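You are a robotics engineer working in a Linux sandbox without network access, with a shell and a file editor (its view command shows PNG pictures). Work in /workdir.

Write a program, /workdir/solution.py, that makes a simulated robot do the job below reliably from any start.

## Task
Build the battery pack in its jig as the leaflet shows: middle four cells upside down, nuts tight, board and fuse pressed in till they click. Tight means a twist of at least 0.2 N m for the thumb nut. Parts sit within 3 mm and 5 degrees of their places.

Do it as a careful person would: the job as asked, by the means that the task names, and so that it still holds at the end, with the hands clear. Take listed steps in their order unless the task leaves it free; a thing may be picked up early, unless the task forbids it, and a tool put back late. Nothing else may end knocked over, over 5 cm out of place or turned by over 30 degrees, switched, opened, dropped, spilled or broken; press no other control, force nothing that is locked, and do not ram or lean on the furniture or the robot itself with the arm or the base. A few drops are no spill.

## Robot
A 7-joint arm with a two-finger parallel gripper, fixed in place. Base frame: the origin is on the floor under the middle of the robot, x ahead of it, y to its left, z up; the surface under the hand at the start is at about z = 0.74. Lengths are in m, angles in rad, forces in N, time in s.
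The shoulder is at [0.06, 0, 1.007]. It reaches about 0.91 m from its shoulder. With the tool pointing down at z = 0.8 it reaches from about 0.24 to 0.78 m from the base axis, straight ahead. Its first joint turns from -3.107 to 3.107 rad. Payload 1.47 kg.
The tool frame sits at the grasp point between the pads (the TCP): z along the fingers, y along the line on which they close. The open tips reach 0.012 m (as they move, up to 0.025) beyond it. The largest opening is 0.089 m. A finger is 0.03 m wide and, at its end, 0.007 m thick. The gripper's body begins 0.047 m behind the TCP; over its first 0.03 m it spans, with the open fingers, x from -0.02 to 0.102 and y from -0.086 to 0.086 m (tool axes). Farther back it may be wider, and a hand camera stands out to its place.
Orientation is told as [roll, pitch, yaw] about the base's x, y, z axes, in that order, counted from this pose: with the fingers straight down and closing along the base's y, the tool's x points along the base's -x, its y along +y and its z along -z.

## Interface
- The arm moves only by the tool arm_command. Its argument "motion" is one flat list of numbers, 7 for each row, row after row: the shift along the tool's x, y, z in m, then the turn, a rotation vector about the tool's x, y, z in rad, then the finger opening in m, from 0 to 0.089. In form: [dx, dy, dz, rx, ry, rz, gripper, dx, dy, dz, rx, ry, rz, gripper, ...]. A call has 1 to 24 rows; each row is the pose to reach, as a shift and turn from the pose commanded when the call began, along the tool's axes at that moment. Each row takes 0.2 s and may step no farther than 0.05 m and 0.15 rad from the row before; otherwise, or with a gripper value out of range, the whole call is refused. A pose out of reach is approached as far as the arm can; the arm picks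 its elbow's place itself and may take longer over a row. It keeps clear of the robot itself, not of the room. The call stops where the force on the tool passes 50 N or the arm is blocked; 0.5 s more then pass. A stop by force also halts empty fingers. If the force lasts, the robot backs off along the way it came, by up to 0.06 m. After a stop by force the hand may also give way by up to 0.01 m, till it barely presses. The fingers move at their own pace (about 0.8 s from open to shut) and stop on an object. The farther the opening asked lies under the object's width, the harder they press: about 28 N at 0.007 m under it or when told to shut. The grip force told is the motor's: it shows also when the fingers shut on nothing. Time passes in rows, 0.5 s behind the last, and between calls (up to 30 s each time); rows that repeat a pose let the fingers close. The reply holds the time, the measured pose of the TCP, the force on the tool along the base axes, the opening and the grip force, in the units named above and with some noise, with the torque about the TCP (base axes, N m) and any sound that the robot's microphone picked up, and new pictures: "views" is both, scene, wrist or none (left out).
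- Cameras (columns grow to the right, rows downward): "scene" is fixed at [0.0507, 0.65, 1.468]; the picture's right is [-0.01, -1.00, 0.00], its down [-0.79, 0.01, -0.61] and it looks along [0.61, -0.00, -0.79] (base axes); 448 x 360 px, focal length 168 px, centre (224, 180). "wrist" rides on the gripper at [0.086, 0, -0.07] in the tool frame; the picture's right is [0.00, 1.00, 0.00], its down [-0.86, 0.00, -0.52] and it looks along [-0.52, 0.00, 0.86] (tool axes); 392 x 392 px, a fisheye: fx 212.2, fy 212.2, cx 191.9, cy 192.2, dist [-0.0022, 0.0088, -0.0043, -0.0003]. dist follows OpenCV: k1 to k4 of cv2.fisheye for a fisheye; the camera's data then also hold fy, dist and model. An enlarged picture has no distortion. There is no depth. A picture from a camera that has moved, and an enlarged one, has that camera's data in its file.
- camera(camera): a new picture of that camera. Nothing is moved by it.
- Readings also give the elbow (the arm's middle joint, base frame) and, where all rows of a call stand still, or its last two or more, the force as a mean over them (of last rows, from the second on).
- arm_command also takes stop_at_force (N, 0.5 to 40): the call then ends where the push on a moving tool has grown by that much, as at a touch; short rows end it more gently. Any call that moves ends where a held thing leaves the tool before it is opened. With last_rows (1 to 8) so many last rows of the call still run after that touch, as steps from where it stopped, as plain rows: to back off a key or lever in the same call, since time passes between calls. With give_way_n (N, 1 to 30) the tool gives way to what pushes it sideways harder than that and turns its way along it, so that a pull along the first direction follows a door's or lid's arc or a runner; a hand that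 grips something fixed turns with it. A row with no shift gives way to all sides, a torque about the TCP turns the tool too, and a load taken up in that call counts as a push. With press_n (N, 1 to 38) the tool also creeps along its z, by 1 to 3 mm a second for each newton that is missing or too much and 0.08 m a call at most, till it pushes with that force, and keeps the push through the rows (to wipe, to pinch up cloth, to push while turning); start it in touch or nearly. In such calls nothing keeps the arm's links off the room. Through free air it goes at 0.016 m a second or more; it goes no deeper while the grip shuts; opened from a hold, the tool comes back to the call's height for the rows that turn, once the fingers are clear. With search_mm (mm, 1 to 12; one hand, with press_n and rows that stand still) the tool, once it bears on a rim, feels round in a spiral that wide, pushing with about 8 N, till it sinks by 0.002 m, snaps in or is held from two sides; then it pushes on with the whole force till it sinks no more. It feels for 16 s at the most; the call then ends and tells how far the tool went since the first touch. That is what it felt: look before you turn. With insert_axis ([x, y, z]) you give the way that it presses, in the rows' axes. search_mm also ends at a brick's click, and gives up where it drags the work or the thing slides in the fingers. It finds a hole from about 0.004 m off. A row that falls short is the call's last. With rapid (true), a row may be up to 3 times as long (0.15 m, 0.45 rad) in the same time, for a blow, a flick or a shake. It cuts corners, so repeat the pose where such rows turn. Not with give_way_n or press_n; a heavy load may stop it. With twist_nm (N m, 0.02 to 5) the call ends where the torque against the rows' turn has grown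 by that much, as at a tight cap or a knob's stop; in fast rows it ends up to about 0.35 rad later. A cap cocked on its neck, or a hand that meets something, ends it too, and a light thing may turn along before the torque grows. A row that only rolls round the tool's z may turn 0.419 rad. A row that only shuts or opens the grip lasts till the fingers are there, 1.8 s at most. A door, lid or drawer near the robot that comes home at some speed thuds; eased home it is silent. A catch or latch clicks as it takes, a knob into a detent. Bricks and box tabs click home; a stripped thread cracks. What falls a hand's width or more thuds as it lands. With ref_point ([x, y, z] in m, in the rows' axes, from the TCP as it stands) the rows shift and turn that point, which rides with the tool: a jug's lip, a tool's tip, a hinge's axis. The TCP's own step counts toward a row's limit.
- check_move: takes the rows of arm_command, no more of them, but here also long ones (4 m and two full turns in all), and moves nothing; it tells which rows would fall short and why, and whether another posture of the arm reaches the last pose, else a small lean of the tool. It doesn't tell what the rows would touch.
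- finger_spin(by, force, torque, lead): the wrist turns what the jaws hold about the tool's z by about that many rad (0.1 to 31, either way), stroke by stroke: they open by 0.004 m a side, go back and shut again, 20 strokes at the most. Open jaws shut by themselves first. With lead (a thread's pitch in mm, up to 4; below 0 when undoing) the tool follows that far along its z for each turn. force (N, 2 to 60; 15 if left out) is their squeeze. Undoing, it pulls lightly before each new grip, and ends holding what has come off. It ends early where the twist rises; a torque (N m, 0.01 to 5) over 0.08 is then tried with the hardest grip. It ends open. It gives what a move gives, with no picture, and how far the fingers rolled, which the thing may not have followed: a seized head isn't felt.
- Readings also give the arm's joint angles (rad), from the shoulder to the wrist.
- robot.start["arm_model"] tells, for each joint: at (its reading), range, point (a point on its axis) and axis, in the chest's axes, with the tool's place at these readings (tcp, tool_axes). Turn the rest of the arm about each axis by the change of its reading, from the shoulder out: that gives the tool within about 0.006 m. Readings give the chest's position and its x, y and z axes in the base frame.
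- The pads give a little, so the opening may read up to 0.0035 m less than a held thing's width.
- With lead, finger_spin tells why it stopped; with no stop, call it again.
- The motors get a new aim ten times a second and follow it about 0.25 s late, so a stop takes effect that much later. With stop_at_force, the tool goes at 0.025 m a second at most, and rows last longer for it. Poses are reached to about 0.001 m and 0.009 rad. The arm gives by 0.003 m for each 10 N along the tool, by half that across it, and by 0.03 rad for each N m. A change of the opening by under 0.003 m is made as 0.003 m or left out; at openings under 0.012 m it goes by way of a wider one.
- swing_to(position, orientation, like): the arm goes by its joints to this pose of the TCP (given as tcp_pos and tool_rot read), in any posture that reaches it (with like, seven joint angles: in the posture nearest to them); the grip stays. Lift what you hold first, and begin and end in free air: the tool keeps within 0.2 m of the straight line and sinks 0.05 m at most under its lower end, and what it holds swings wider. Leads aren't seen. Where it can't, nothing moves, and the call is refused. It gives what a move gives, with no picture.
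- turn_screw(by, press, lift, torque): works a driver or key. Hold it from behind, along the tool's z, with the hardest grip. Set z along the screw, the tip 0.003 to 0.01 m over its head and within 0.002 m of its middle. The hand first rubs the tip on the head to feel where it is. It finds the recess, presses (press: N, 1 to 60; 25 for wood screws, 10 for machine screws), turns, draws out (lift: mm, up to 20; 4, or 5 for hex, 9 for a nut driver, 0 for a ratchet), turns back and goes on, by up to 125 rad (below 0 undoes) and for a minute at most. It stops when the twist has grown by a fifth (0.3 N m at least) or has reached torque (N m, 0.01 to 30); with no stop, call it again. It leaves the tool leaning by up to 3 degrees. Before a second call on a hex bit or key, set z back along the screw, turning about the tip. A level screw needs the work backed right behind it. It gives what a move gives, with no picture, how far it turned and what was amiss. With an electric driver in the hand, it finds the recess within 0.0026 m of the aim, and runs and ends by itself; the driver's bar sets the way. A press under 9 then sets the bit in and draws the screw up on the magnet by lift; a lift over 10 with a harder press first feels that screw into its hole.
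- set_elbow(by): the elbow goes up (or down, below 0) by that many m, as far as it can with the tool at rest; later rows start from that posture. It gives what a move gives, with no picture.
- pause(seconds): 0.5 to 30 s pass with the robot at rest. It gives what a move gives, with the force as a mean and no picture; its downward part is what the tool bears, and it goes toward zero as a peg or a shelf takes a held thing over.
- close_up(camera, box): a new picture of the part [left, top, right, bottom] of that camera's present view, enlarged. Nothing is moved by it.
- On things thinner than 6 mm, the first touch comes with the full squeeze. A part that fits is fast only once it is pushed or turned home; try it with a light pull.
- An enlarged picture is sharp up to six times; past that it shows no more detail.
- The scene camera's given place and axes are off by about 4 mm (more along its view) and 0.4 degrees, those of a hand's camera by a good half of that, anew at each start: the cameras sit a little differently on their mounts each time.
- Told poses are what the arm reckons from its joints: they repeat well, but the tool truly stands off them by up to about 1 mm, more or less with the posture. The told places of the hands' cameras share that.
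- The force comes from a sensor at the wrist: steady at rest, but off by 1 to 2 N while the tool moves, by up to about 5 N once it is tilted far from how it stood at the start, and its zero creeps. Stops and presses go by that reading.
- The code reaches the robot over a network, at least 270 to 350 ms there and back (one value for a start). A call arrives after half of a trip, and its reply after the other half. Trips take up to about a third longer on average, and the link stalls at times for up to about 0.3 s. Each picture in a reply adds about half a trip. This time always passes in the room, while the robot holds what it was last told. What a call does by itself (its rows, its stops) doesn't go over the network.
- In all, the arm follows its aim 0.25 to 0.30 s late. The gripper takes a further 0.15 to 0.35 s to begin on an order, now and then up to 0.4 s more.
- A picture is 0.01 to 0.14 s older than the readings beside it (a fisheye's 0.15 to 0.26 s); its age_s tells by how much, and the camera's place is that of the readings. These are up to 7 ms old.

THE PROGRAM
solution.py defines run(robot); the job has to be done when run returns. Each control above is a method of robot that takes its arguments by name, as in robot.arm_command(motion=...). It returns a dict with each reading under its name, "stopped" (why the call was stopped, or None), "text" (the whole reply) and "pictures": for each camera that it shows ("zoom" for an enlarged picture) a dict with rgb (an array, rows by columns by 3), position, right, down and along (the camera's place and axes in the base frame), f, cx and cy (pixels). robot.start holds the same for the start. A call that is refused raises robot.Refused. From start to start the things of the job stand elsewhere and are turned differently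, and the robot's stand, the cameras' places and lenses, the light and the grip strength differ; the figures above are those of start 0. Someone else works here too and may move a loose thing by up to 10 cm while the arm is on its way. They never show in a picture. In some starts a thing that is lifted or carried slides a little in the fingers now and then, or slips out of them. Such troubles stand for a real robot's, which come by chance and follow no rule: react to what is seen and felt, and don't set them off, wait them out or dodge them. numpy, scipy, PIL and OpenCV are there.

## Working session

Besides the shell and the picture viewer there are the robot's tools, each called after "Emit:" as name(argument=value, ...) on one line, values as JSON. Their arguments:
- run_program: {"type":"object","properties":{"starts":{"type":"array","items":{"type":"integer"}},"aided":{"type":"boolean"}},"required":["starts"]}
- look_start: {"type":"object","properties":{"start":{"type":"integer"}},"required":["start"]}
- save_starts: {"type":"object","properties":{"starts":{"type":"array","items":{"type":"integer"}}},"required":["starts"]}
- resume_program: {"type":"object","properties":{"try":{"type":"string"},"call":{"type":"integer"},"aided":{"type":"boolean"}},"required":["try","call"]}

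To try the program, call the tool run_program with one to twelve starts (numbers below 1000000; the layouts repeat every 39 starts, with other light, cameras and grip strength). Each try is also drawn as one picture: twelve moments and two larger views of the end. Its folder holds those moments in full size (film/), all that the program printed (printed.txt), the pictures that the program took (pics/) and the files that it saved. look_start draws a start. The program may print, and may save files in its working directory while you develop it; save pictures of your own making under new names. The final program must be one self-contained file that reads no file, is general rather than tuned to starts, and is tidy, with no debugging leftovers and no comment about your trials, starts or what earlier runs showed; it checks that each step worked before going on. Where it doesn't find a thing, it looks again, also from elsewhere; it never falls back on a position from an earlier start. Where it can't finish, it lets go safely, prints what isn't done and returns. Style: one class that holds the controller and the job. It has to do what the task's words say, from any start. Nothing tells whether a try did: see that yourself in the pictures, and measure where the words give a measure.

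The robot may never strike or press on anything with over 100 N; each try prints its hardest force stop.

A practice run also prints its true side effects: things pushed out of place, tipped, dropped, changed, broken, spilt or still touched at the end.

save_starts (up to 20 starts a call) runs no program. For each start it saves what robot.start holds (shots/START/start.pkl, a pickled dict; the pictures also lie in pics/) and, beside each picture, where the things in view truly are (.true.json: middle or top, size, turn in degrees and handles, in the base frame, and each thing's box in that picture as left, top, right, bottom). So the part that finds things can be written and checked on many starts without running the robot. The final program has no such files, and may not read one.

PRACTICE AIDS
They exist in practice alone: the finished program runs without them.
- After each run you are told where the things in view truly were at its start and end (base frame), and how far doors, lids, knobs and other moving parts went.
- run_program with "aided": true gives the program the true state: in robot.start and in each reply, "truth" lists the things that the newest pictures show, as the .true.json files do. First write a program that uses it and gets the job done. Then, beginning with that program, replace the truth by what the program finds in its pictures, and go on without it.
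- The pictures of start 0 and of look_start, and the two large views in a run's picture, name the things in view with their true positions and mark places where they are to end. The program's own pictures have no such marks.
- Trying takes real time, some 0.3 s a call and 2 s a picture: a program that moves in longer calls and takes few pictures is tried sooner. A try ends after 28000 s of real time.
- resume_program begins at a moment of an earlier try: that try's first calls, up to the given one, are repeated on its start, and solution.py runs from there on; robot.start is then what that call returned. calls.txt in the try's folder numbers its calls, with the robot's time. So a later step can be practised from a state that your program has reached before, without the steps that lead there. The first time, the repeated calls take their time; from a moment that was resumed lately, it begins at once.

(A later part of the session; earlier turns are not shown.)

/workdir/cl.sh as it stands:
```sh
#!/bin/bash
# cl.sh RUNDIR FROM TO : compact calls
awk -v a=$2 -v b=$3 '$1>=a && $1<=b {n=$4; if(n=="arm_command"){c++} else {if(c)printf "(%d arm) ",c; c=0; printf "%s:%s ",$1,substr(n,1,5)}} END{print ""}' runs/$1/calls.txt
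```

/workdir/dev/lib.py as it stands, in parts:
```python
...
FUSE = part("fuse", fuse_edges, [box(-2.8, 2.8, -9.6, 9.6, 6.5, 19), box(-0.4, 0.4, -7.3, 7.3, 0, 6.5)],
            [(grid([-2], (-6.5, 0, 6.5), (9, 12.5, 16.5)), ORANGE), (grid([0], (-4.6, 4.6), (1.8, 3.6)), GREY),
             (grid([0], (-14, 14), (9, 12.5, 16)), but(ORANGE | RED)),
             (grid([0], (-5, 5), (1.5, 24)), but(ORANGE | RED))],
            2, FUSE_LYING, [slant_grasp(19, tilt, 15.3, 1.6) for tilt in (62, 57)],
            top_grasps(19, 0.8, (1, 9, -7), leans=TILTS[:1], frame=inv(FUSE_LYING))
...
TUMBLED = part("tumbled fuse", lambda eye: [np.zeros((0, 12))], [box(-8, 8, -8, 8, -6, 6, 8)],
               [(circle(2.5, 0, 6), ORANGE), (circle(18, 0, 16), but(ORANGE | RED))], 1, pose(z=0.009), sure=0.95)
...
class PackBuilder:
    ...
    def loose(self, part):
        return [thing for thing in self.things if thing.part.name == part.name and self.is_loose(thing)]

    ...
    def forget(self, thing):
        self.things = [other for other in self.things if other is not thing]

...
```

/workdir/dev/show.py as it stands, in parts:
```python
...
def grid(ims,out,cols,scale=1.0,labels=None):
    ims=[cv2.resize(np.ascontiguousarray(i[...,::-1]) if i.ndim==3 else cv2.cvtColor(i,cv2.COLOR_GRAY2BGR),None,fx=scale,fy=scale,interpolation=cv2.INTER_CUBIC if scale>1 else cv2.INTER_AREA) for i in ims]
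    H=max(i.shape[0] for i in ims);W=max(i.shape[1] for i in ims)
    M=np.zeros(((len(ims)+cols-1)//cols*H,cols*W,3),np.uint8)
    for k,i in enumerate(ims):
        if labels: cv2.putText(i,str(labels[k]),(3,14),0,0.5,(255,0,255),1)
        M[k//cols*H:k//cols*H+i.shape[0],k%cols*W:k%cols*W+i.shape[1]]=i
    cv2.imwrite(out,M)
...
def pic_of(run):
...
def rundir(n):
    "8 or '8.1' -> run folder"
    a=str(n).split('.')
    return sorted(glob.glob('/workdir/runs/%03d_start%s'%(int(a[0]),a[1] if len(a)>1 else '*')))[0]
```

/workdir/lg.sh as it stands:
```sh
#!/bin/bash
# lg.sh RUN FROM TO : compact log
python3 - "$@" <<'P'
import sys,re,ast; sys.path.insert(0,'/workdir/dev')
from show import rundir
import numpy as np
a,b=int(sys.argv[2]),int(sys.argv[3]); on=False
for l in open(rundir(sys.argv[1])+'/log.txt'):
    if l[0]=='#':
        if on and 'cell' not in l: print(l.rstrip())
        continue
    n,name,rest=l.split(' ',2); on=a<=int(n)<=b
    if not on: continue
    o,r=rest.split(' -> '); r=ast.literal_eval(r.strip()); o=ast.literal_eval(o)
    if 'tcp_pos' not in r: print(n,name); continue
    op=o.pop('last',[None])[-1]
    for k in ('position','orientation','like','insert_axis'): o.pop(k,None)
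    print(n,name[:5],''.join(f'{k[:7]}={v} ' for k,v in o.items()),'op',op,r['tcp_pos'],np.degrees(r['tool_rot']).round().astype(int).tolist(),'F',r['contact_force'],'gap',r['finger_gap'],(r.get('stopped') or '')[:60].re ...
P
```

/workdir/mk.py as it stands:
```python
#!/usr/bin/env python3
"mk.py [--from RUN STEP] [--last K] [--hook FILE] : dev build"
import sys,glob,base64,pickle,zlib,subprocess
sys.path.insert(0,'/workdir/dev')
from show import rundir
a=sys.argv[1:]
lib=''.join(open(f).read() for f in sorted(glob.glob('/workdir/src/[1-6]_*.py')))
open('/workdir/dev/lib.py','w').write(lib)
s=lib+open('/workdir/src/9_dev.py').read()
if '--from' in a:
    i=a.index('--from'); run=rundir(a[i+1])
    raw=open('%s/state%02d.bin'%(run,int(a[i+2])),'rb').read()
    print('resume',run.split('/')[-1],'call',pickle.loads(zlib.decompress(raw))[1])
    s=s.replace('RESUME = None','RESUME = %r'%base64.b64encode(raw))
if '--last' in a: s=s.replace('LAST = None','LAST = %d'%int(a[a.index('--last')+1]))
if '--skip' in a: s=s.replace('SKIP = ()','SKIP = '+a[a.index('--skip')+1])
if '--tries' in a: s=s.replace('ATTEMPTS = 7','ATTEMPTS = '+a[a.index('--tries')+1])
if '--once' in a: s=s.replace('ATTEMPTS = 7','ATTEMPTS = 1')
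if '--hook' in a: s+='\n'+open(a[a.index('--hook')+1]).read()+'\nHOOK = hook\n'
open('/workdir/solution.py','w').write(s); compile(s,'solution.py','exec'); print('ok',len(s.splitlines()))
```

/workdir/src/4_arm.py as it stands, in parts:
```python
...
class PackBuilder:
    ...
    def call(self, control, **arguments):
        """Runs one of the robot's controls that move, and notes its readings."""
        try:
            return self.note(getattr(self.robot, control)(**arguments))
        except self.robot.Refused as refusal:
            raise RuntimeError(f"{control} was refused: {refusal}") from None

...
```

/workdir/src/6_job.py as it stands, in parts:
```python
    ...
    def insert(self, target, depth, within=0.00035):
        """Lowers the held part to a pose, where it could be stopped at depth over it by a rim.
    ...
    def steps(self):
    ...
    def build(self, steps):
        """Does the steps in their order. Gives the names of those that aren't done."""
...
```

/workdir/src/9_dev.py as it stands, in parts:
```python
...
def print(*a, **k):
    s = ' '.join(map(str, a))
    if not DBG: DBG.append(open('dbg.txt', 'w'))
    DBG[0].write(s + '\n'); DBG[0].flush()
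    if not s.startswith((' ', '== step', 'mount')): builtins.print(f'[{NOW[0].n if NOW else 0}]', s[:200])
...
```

View /workdir/pics/b.png

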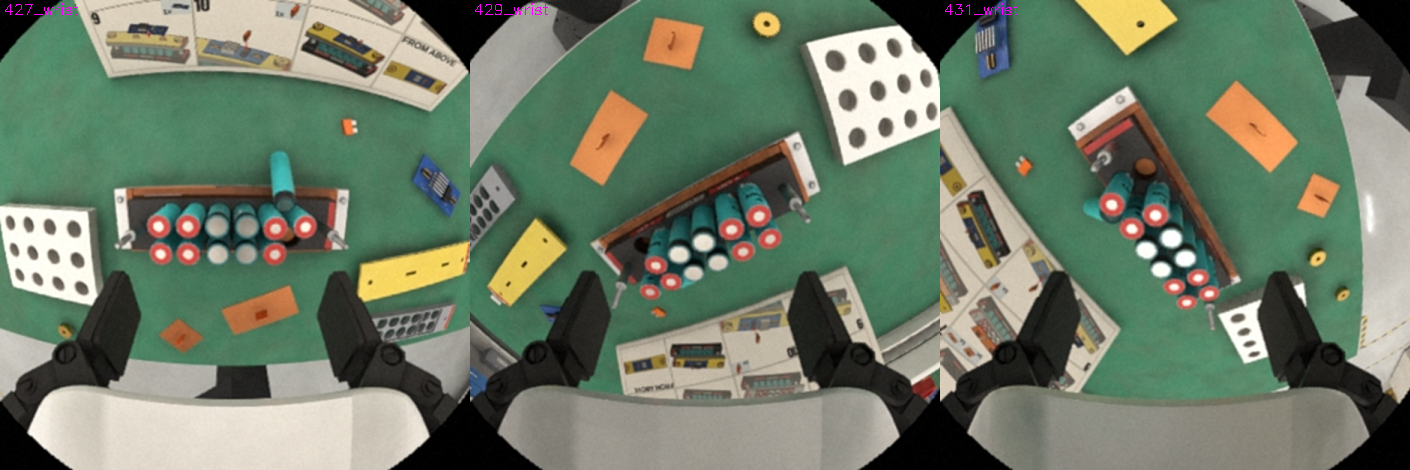

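```bash
cd /workdir; ./cl.sh 045_start20 520 700 | cut -c1-1200; cat > dev/t.py <<'EOF'
import sys; sys.path.insert(0,'/workdir/dev')
import cv2, numpy as np
from show import pic_of,rundir,grid
ims=[];lab=[]
for run,ks in (('45.24',(316,364,365)),('45.20',eval(sys.argv[1]))):
    P=pic_of(rundir(run))
    for k in ks:
        k=max(x for x in P if x<=k); lab.append(run+' '+str(k))
        ims.append(cv2.resize(cv2.imread(P[k])[...,::-1],(784,784),interpolation=cv2.INTER_CUBIC))
grid(ims,'/workdir/pics/a.png',3,0.6,lab)
EOF
python3 dev/t.py "(9000,)" ; python3 -c "
import sys; sys.path.insert(0,'/workdir/dev')
from show import *
print(sorted(pic_of(rundir('45.20')))[-14:])"
```

```text
520:swing (1 arm) 522:camer 523:close (5 arm) 529:swing (1 arm) 531:close (17 arm) 549:close 550:close 551:swing (1 arm) 553:close (1 arm) 555:swing (1 arm) 557:close (1 arm) 559:swing (1 arm) 561:close (1 arm) 563:swing (8 arm) 572:camer 573:swing (1 arm) 575:close (1 arm) 577:swing (1 arm) 579:close (1 arm) 581:swing (1 arm) 583:close (1 arm) 585:swing (8 arm) 594:camer 595:swing (1 arm) 597:close (1 arm) 599:swing (1 arm) 601:close (1 arm) 603:swing (1 arm) 605:close (1 arm) 607:swing (8 arm) 616:camer 617:swing (1 arm) 619:close (1 arm) 621:swing (1 arm) 623:close (1 arm) 625:swing (1 arm) 627:close (1 arm) 629:swing (8 arm) 638:camer 639:swing (1 arm) 641:close (1 arm) 643:swing (1 arm) 645:close (1 arm) 647:swing (1 arm) 649:close (1 arm) 651:swing (8 arm) 660:camer 661:swing (1 arm) 663:close (1 arm) 665:swing (1 arm) 667:close (1 arm) 669:swing (1 arm) 671:close (1 arm) 673:swing (8 arm) 682:camer 683:swing (1 arm) 685:close (1 arm) 687:swing (1 arm) 689:close (1 arm) 691:swing (1 arm) 693:close (1 arm) 695:swing 
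[627, 638, 641, 645, 649, 660, 663, 667, 671, 682, 685, 689, 693, 704]
```

```bash
cd /workdir; python3 dev/t.py "(553,557,561)"; grep -n "^ *5\(6[2-9]\|7[0-2]\) " runs/045_start20/calls.txt | cut -c1-200
```

```text
562:562 1319.2 s arm_command
563:563 1323.8 s swing_to
564:564 1325.2 s arm_command
565:565 1327.9 s arm_command
566:566 1330.9 s arm_command
567:567 1332.3 s arm_command
568:568 1333.7 s arm_command
569:569 1335.2 s arm_command
570:570 1336.6 s arm_command
571:571 1338.5 s arm_command
572:572 1338.8 s camera
```

View /workdir/pics/a.png

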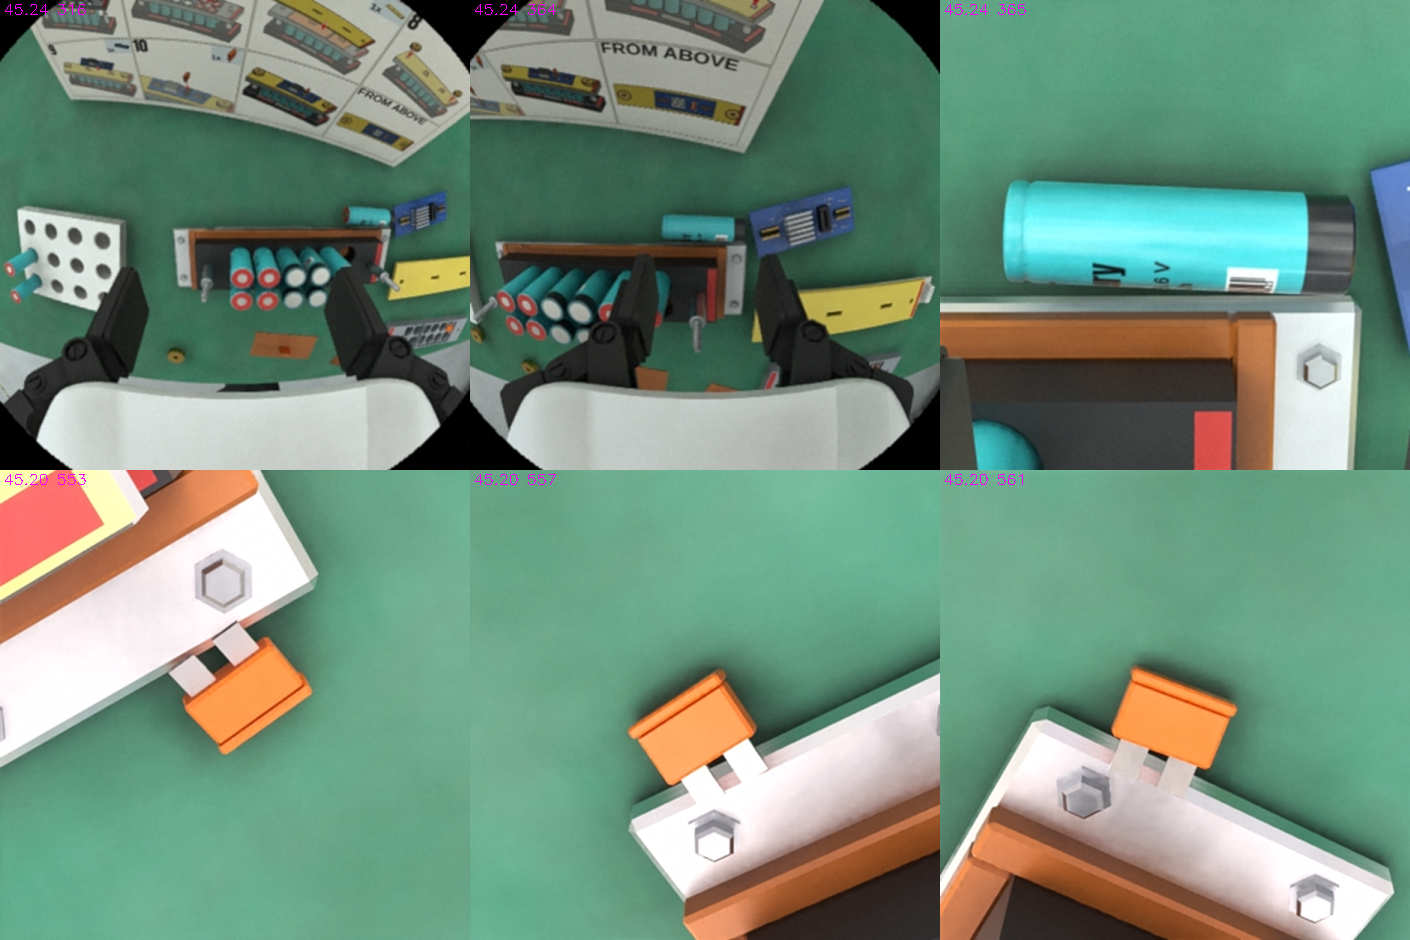

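```bash
cd /workdir; cat > dev/h11.py <<'EOF'
def hook(b):
    b.call('pause', seconds=0.5); b.aim = b.tool; b.opening = b.gap
    for t in b.loose(FUSE) + b.loose(TUMBLED): b.forget(t)
    b.build(b.steps()[21:22])
EOF
./mk.py --from 46.20 21 --hook dev/h11.py --tries 2
```

```text
resume 046_start20 call 549
ok 2193
```

Emit:
resume_program(try="045_start20", call=550)

```text
start 20: the program ran to its end; ended at 1424 s after 87 calls; force stops 0; side effects: none; picture: runs/052_start20/film.png
truly, at the start (base frame, m): round cell middle [0.074, 0.611, 0.779], turned -85.0 degrees; round cell middle [0.115, 0.6, 0.779], turned -38.0 degrees; round cell middle [0.155, 0.589, 0.779], turned 9.0 degrees; round cell middle [0.196, 0.578, 0.779], turned -84.0 degrees; round cell middle [0.085, 0.652, 0.779], turned -37.0 degrees; round cell middle [0.126, 0.641, 0.779], turned 10.0 degrees; round cell middle [0.166, 0.629, 0.779], turned -83.0 degrees; round cell middle [0.207, 0.618, 0.779], turned -36.0 degrees; round cell middle [0.097, 0.692, 0.779], turned 11.0 degrees; round cell middle [0.137, 0.681, 0.779], turned -82.0 degrees; round cell middle [0.177, 0.67, 0.779], turned -35.0 degrees; round cell middle [0.38, 0.508, 0.775], turned -63.0 degrees; upper cell holder middle [0.448, 0.039, 0.747], turned -47.0 degrees; long copper strip middle [0.215, 0.418, 0.75], turned 148.0 degrees; short copper strip middle [0.284, 0.314, 0.75], turned -14.0 degrees; clamp lid middle [0.443, 0.174, 0.76], turned -48.0 degrees
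truly, at the end (base frame, m): upper cell holder middle [0.361, 0.418, 0.819], turned -45.0 degrees; long copper strip middle [0.344, 0.436, 0.834], turned -45.0 degrees; short copper strip middle [0.397, 0.382, 0.834], turned -45.0 degrees; clamp lid middle [0.36, 0.419, 0.829], turned -45.0 degrees; thumb nut middle [0.429, 0.35, 0.839], turned -90.0 degrees; thumb nut middle [0.293, 0.486, 0.839], turned 43.0 degrees; fused circuit board middle [0.371, 0.408, 0.841], turned -45.0 degrees; flat fuse middle [0.382, 0.397, 0.849], turned -45.0 degrees; lower cell holder middle [0.361, 0.418, 0.794], turned -45.0 degrees; leaflet middle [0.585, 0.575, 0.873], turned -50.0 degrees; lid rest middle [0.463, 0.152, 0.749], turned -48.0 degrees; twelve-well cell stand middle [0.146, 0.635, 0.751], turned -15.0 degrees
```

```bash
cd /workdir; d=$(ls -d runs/*_start20 | tail -1); echo $d; grep -v "pause" $d/dbg.txt | cut -c1-230; ./lg.sh 52.20 0 9999 | grep -v "pause\|camera" | cut -c1-140 | sed -n 5,40p
```

```text
runs/052_start20
   tumbled 575 [[-0.277, 0.608, 0.744, 0.48], [0.143, 0.792, -0.594, 0.323], [-0.95, -0.058, -0.306, 0.745]] 0.00022379590443145244
  [588] hold tumbled fuse share 0.00 change [-0.  0.  0.] [-0.  0. -0.] at [0.2805 0.3203 0.8091]
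  REFUSED 605 swing_to it found no way there; nothing moved
   plug 0 settled [-0.2  -0.02  9.26]
   plug 12 [-0.22 -0.48  4.1 ] [-1.8 -0.  10.5] False
   plug 15 [-0.01 -0.35  2.8 ] [-1.9  0.1 12.6] False
  [625] arm_command [0.3978, 0.3812, 0.8708] F [0.2, 0.9, 10.3] gap 0.0191 {'heard': 'snap'}
   plug 18 [ 0.21  0.36 -0.54] [-1.6 -1.6 10.7] True
   plug eased [ 0.27  0.5  -0.5 ] [ 0.3 -2.8  7.2] True
  [633] sits fuse share 0.75 change [0.6 0.1 0. ] [-0.  0. -0.] at [0.3819 0.3974 0.8497]
  [635] sits fuse share 0.79 change [-0.1  0.1  0. ] [ 0. -0.  0.] at [0.3818 0.3975 0.8498]
554 swing  op None [0.4911, 0.2917, 1.0204] [0, 20, -146] F [-0.4, -0.1, 0.2] gap 0.0888  
556 swing  op None [0.3632, 0.4218, 1.0202] [0, 20, -126] F [-1.0, 0.6, 0.0] gap 0.0888  
558 swing  op None [0.2007, 0.4997, 1.0201] [0, 20, -106] F [-1.3, 0.8, 0.4] gap 0.0888  
560 swing  op None [0.0227, 0.5187, 1.0197] [0, 20, -86] F [-1.4, 0.6, -0.2] gap 0.0888  
562 swing  op None [0.4875, 0.3132, 0.8903] [0, 15, -56] F [-0.9, 1.0, 0.0] gap 0.0888  
563 arm_c rows=2  op 0.089 [0.487, 0.3132, 0.841] [0, 15, -56] F [-1.1, 0.3, -0.1] gap 0.0888  
565 close_up
566 arm_c rows=2  op 0.089 [0.4868, 0.3131, 0.89] [0, 15, -56] F [-1.4, 0.8, -0.5] gap 0.0888  
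567 swing  op None [0.4882, 0.3115, 0.887] [0, 0, 124] F [-0.8, 0.2, 0.6] gap 0.0888  
568 arm_c rows=2  op 0.089 [0.4882, 0.3115, 0.8411] [0, 0, 125] F [-0.5, 0.1, 0.3] gap 0.0888  
570 close_up
571 arm_c rows=2  op 0.089 [0.4882, 0.3112, 0.8875] [0, 0, 125] F [-0.5, 0.0, 0.6] gap 0.0888  
572 swing  op None [0.4932, 0.3228, 0.8873] [0, 0, -176] F [-0.7, 0.0, 0.5] gap 0.0888  
573 arm_c rows=2  op 0.089 [0.4939, 0.3232, 0.8406] [0, 0, -176] F [-0.6, 0.1, 0.5] gap 0.0888  
575 close_up
576 arm_c rows=2  op 0.089 [0.4932, 0.3231, 0.8871] [0, 0, -176] F [-0.9, 0.2, 0.8] gap 0.0888  
577 swing  op None [0.4862, 0.3188, 0.8942] [0, 38, -38] F [-2.4, 1.7, -0.6] gap 0.0888  
578 arm_c rows=3  op 0.089 [0.4864, 0.3187, 0.8334] [0, 38, -38] F [-2.6, 1.8, -0.2] gap 0.0888  
579 arm_c rows=5  op 0.032 [0.4862, 0.3184, 0.8031] [0, 38, -38] F [-2.3, 1.3, -0.8] gap 0.0323  
580 arm_c stop_at=6 rows=11  op 0.032 [0.4864, 0.3186, 0.7731] [0, 38, -38] F [-1.8, 1.7, -0.6] gap 0.0323  
581 arm_c rows=1  op 0.007 [0.4865, 0.3185, 0.7733] [0, 38, -38] F [-2.1, 1.7, -0.1] gap 0.0188  
582 arm_c rows=4  op 0.007 [0.4863, 0.3185, 0.7985] [0, 38, -38] F [-2.2, 1.5, -0.6] gap 0.0188  
583 arm_c rows=4  op 0.007 [0.4858, 0.3184, 0.9097] [0, 38, -38] F [-2.3, 1.8, -0.1] gap 0.0188  
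584 swing  op None [0.2876, 0.3152, 0.9091] [0, 38, -38] F [-2.5, 1.5, -0.7] gap 0.0188  
585 arm_c rows=3  op 0.007 [0.287, 0.3149, 0.8363] [0, 38, -38] F [-2.4, 1.8, -0.3] gap 0.0188  
588 close_up
589 arm_c rows=2  op 0.007 [0.2868, 0.3148, 0.8067] [0, 38, -38] F [-2.5, 1.3, -1.0] gap 0.0188  
590 arm_c stop_at=3 rows=17  op 0.007 [0.2872, 0.3145, 0.7739] [0, 38, -38] F [-2.2, 1.6, -0.7] gap 0.0188  
591 arm_c rows=1  op 0.029 [0.2871, 0.3143, 0.7738] [0, 38, -38] F [-2.2, 1.6, -0.8] gap 0.029  
592 arm_c rows=3  op 0.029 [0.2871, 0.3144, 0.7938] [0, 38, -38] F [-2.3, 1.6, -0.9] gap 0.029  
593 arm_c rows=2  op 0.05 [0.2873, 0.3144, 0.8539] [0, 38, -38] F [-2.3, 1.6, -0.8] gap 0.0505  
# new fuse 1.00 [0.271 0.327 0.742] -36
595 arm_c rows=2  op 0.05 [0.2873, 0.3148, 0.902] [0, 38, -38] F [-2.3, 1.8, -0.8] gap 0.0505  
596 swing  op None [0.2953, 0.3098, 0.8996] [0, 60, -36] F [-2.8, 2.2, -1.2] gap 0.0505  
597 arm_c rows=3  op 0.05 [0.2948, 0.3103, 0.8264] [0, 59, -36] F [-2.9, 2.5, -0.8] gap 0.0505  
600 close_up
```

```bash
cd /workdir; wc -l src/*; cat build.sh; cat mk.py | head -60
```

```text
   236 src/1_geom.py
   304 src/2_parts.py
   319 src/3_vision.py
   273 src/4_arm.py
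   322 src/5_see.py
   608 src/6_job.py
   124 src/9_dev.py
  2186 total
#!/bin/bash
# ./build.sh [final|lib]
cd /workdir
case "$1" in
 final) cat src/[1-6]_*.py | grep -v '#DBG' > solution.py ;;
 lib) cat src/[1-6]_*.py > dev/lib.py ;;
 *) cat src/[1-6]_*.py src/9_dev.py > solution.py; cat src/[1-6]_*.py > dev/lib.py ;;
esac
python3 -m py_compile solution.py && wc -l solution.py
#!/usr/bin/env python3
"mk.py [--from RUN STEP] [--last K] [--hook FILE] : dev build"
import sys,glob,base64,pickle,zlib,subprocess
sys.path.insert(0,'/workdir/dev')
from show import rundir
a=sys.argv[1:]
lib=''.join(open(f).read() for f in sorted(glob.glob('/workdir/src/[1-6]_*.py')))
open('/workdir/dev/lib.py','w').write(lib)
s=lib+open('/workdir/src/9_dev.py').read()
if '--from' in a:
    i=a.index('--from'); run=rundir(a[i+1])
    raw=open('%s/state%02d.bin'%(run,int(a[i+2])),'rb').read()
    print('resume',run.split('/')[-1],'call',pickle.loads(zlib.decompress(raw))[1])
    s=s.replace('RESUME = None','RESUME = %r'%base64.b64encode(raw))
if '--last' in a: s=s.replace('LAST = None','LAST = %d'%int(a[a.index('--last')+1]))
if '--skip' in a: s=s.replace('SKIP = ()','SKIP = '+a[a.index('--skip')+1])
if '--tries' in a: s=s.replace('ATTEMPTS = 7','ATTEMPTS = '+a[a.index('--tries')+1])
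if '--once' in a: s=s.replace('ATTEMPTS = 7','ATTEMPTS = 1')
if '--hook' in a: s+='\n'+open(a[a.index('--hook')+1]).read()+'\nHOOK = hook\n'
open('/workdir/solution.py','w').write(s); compile(s,'solution.py','exec'); print('ok',len(s.splitlines()))
```

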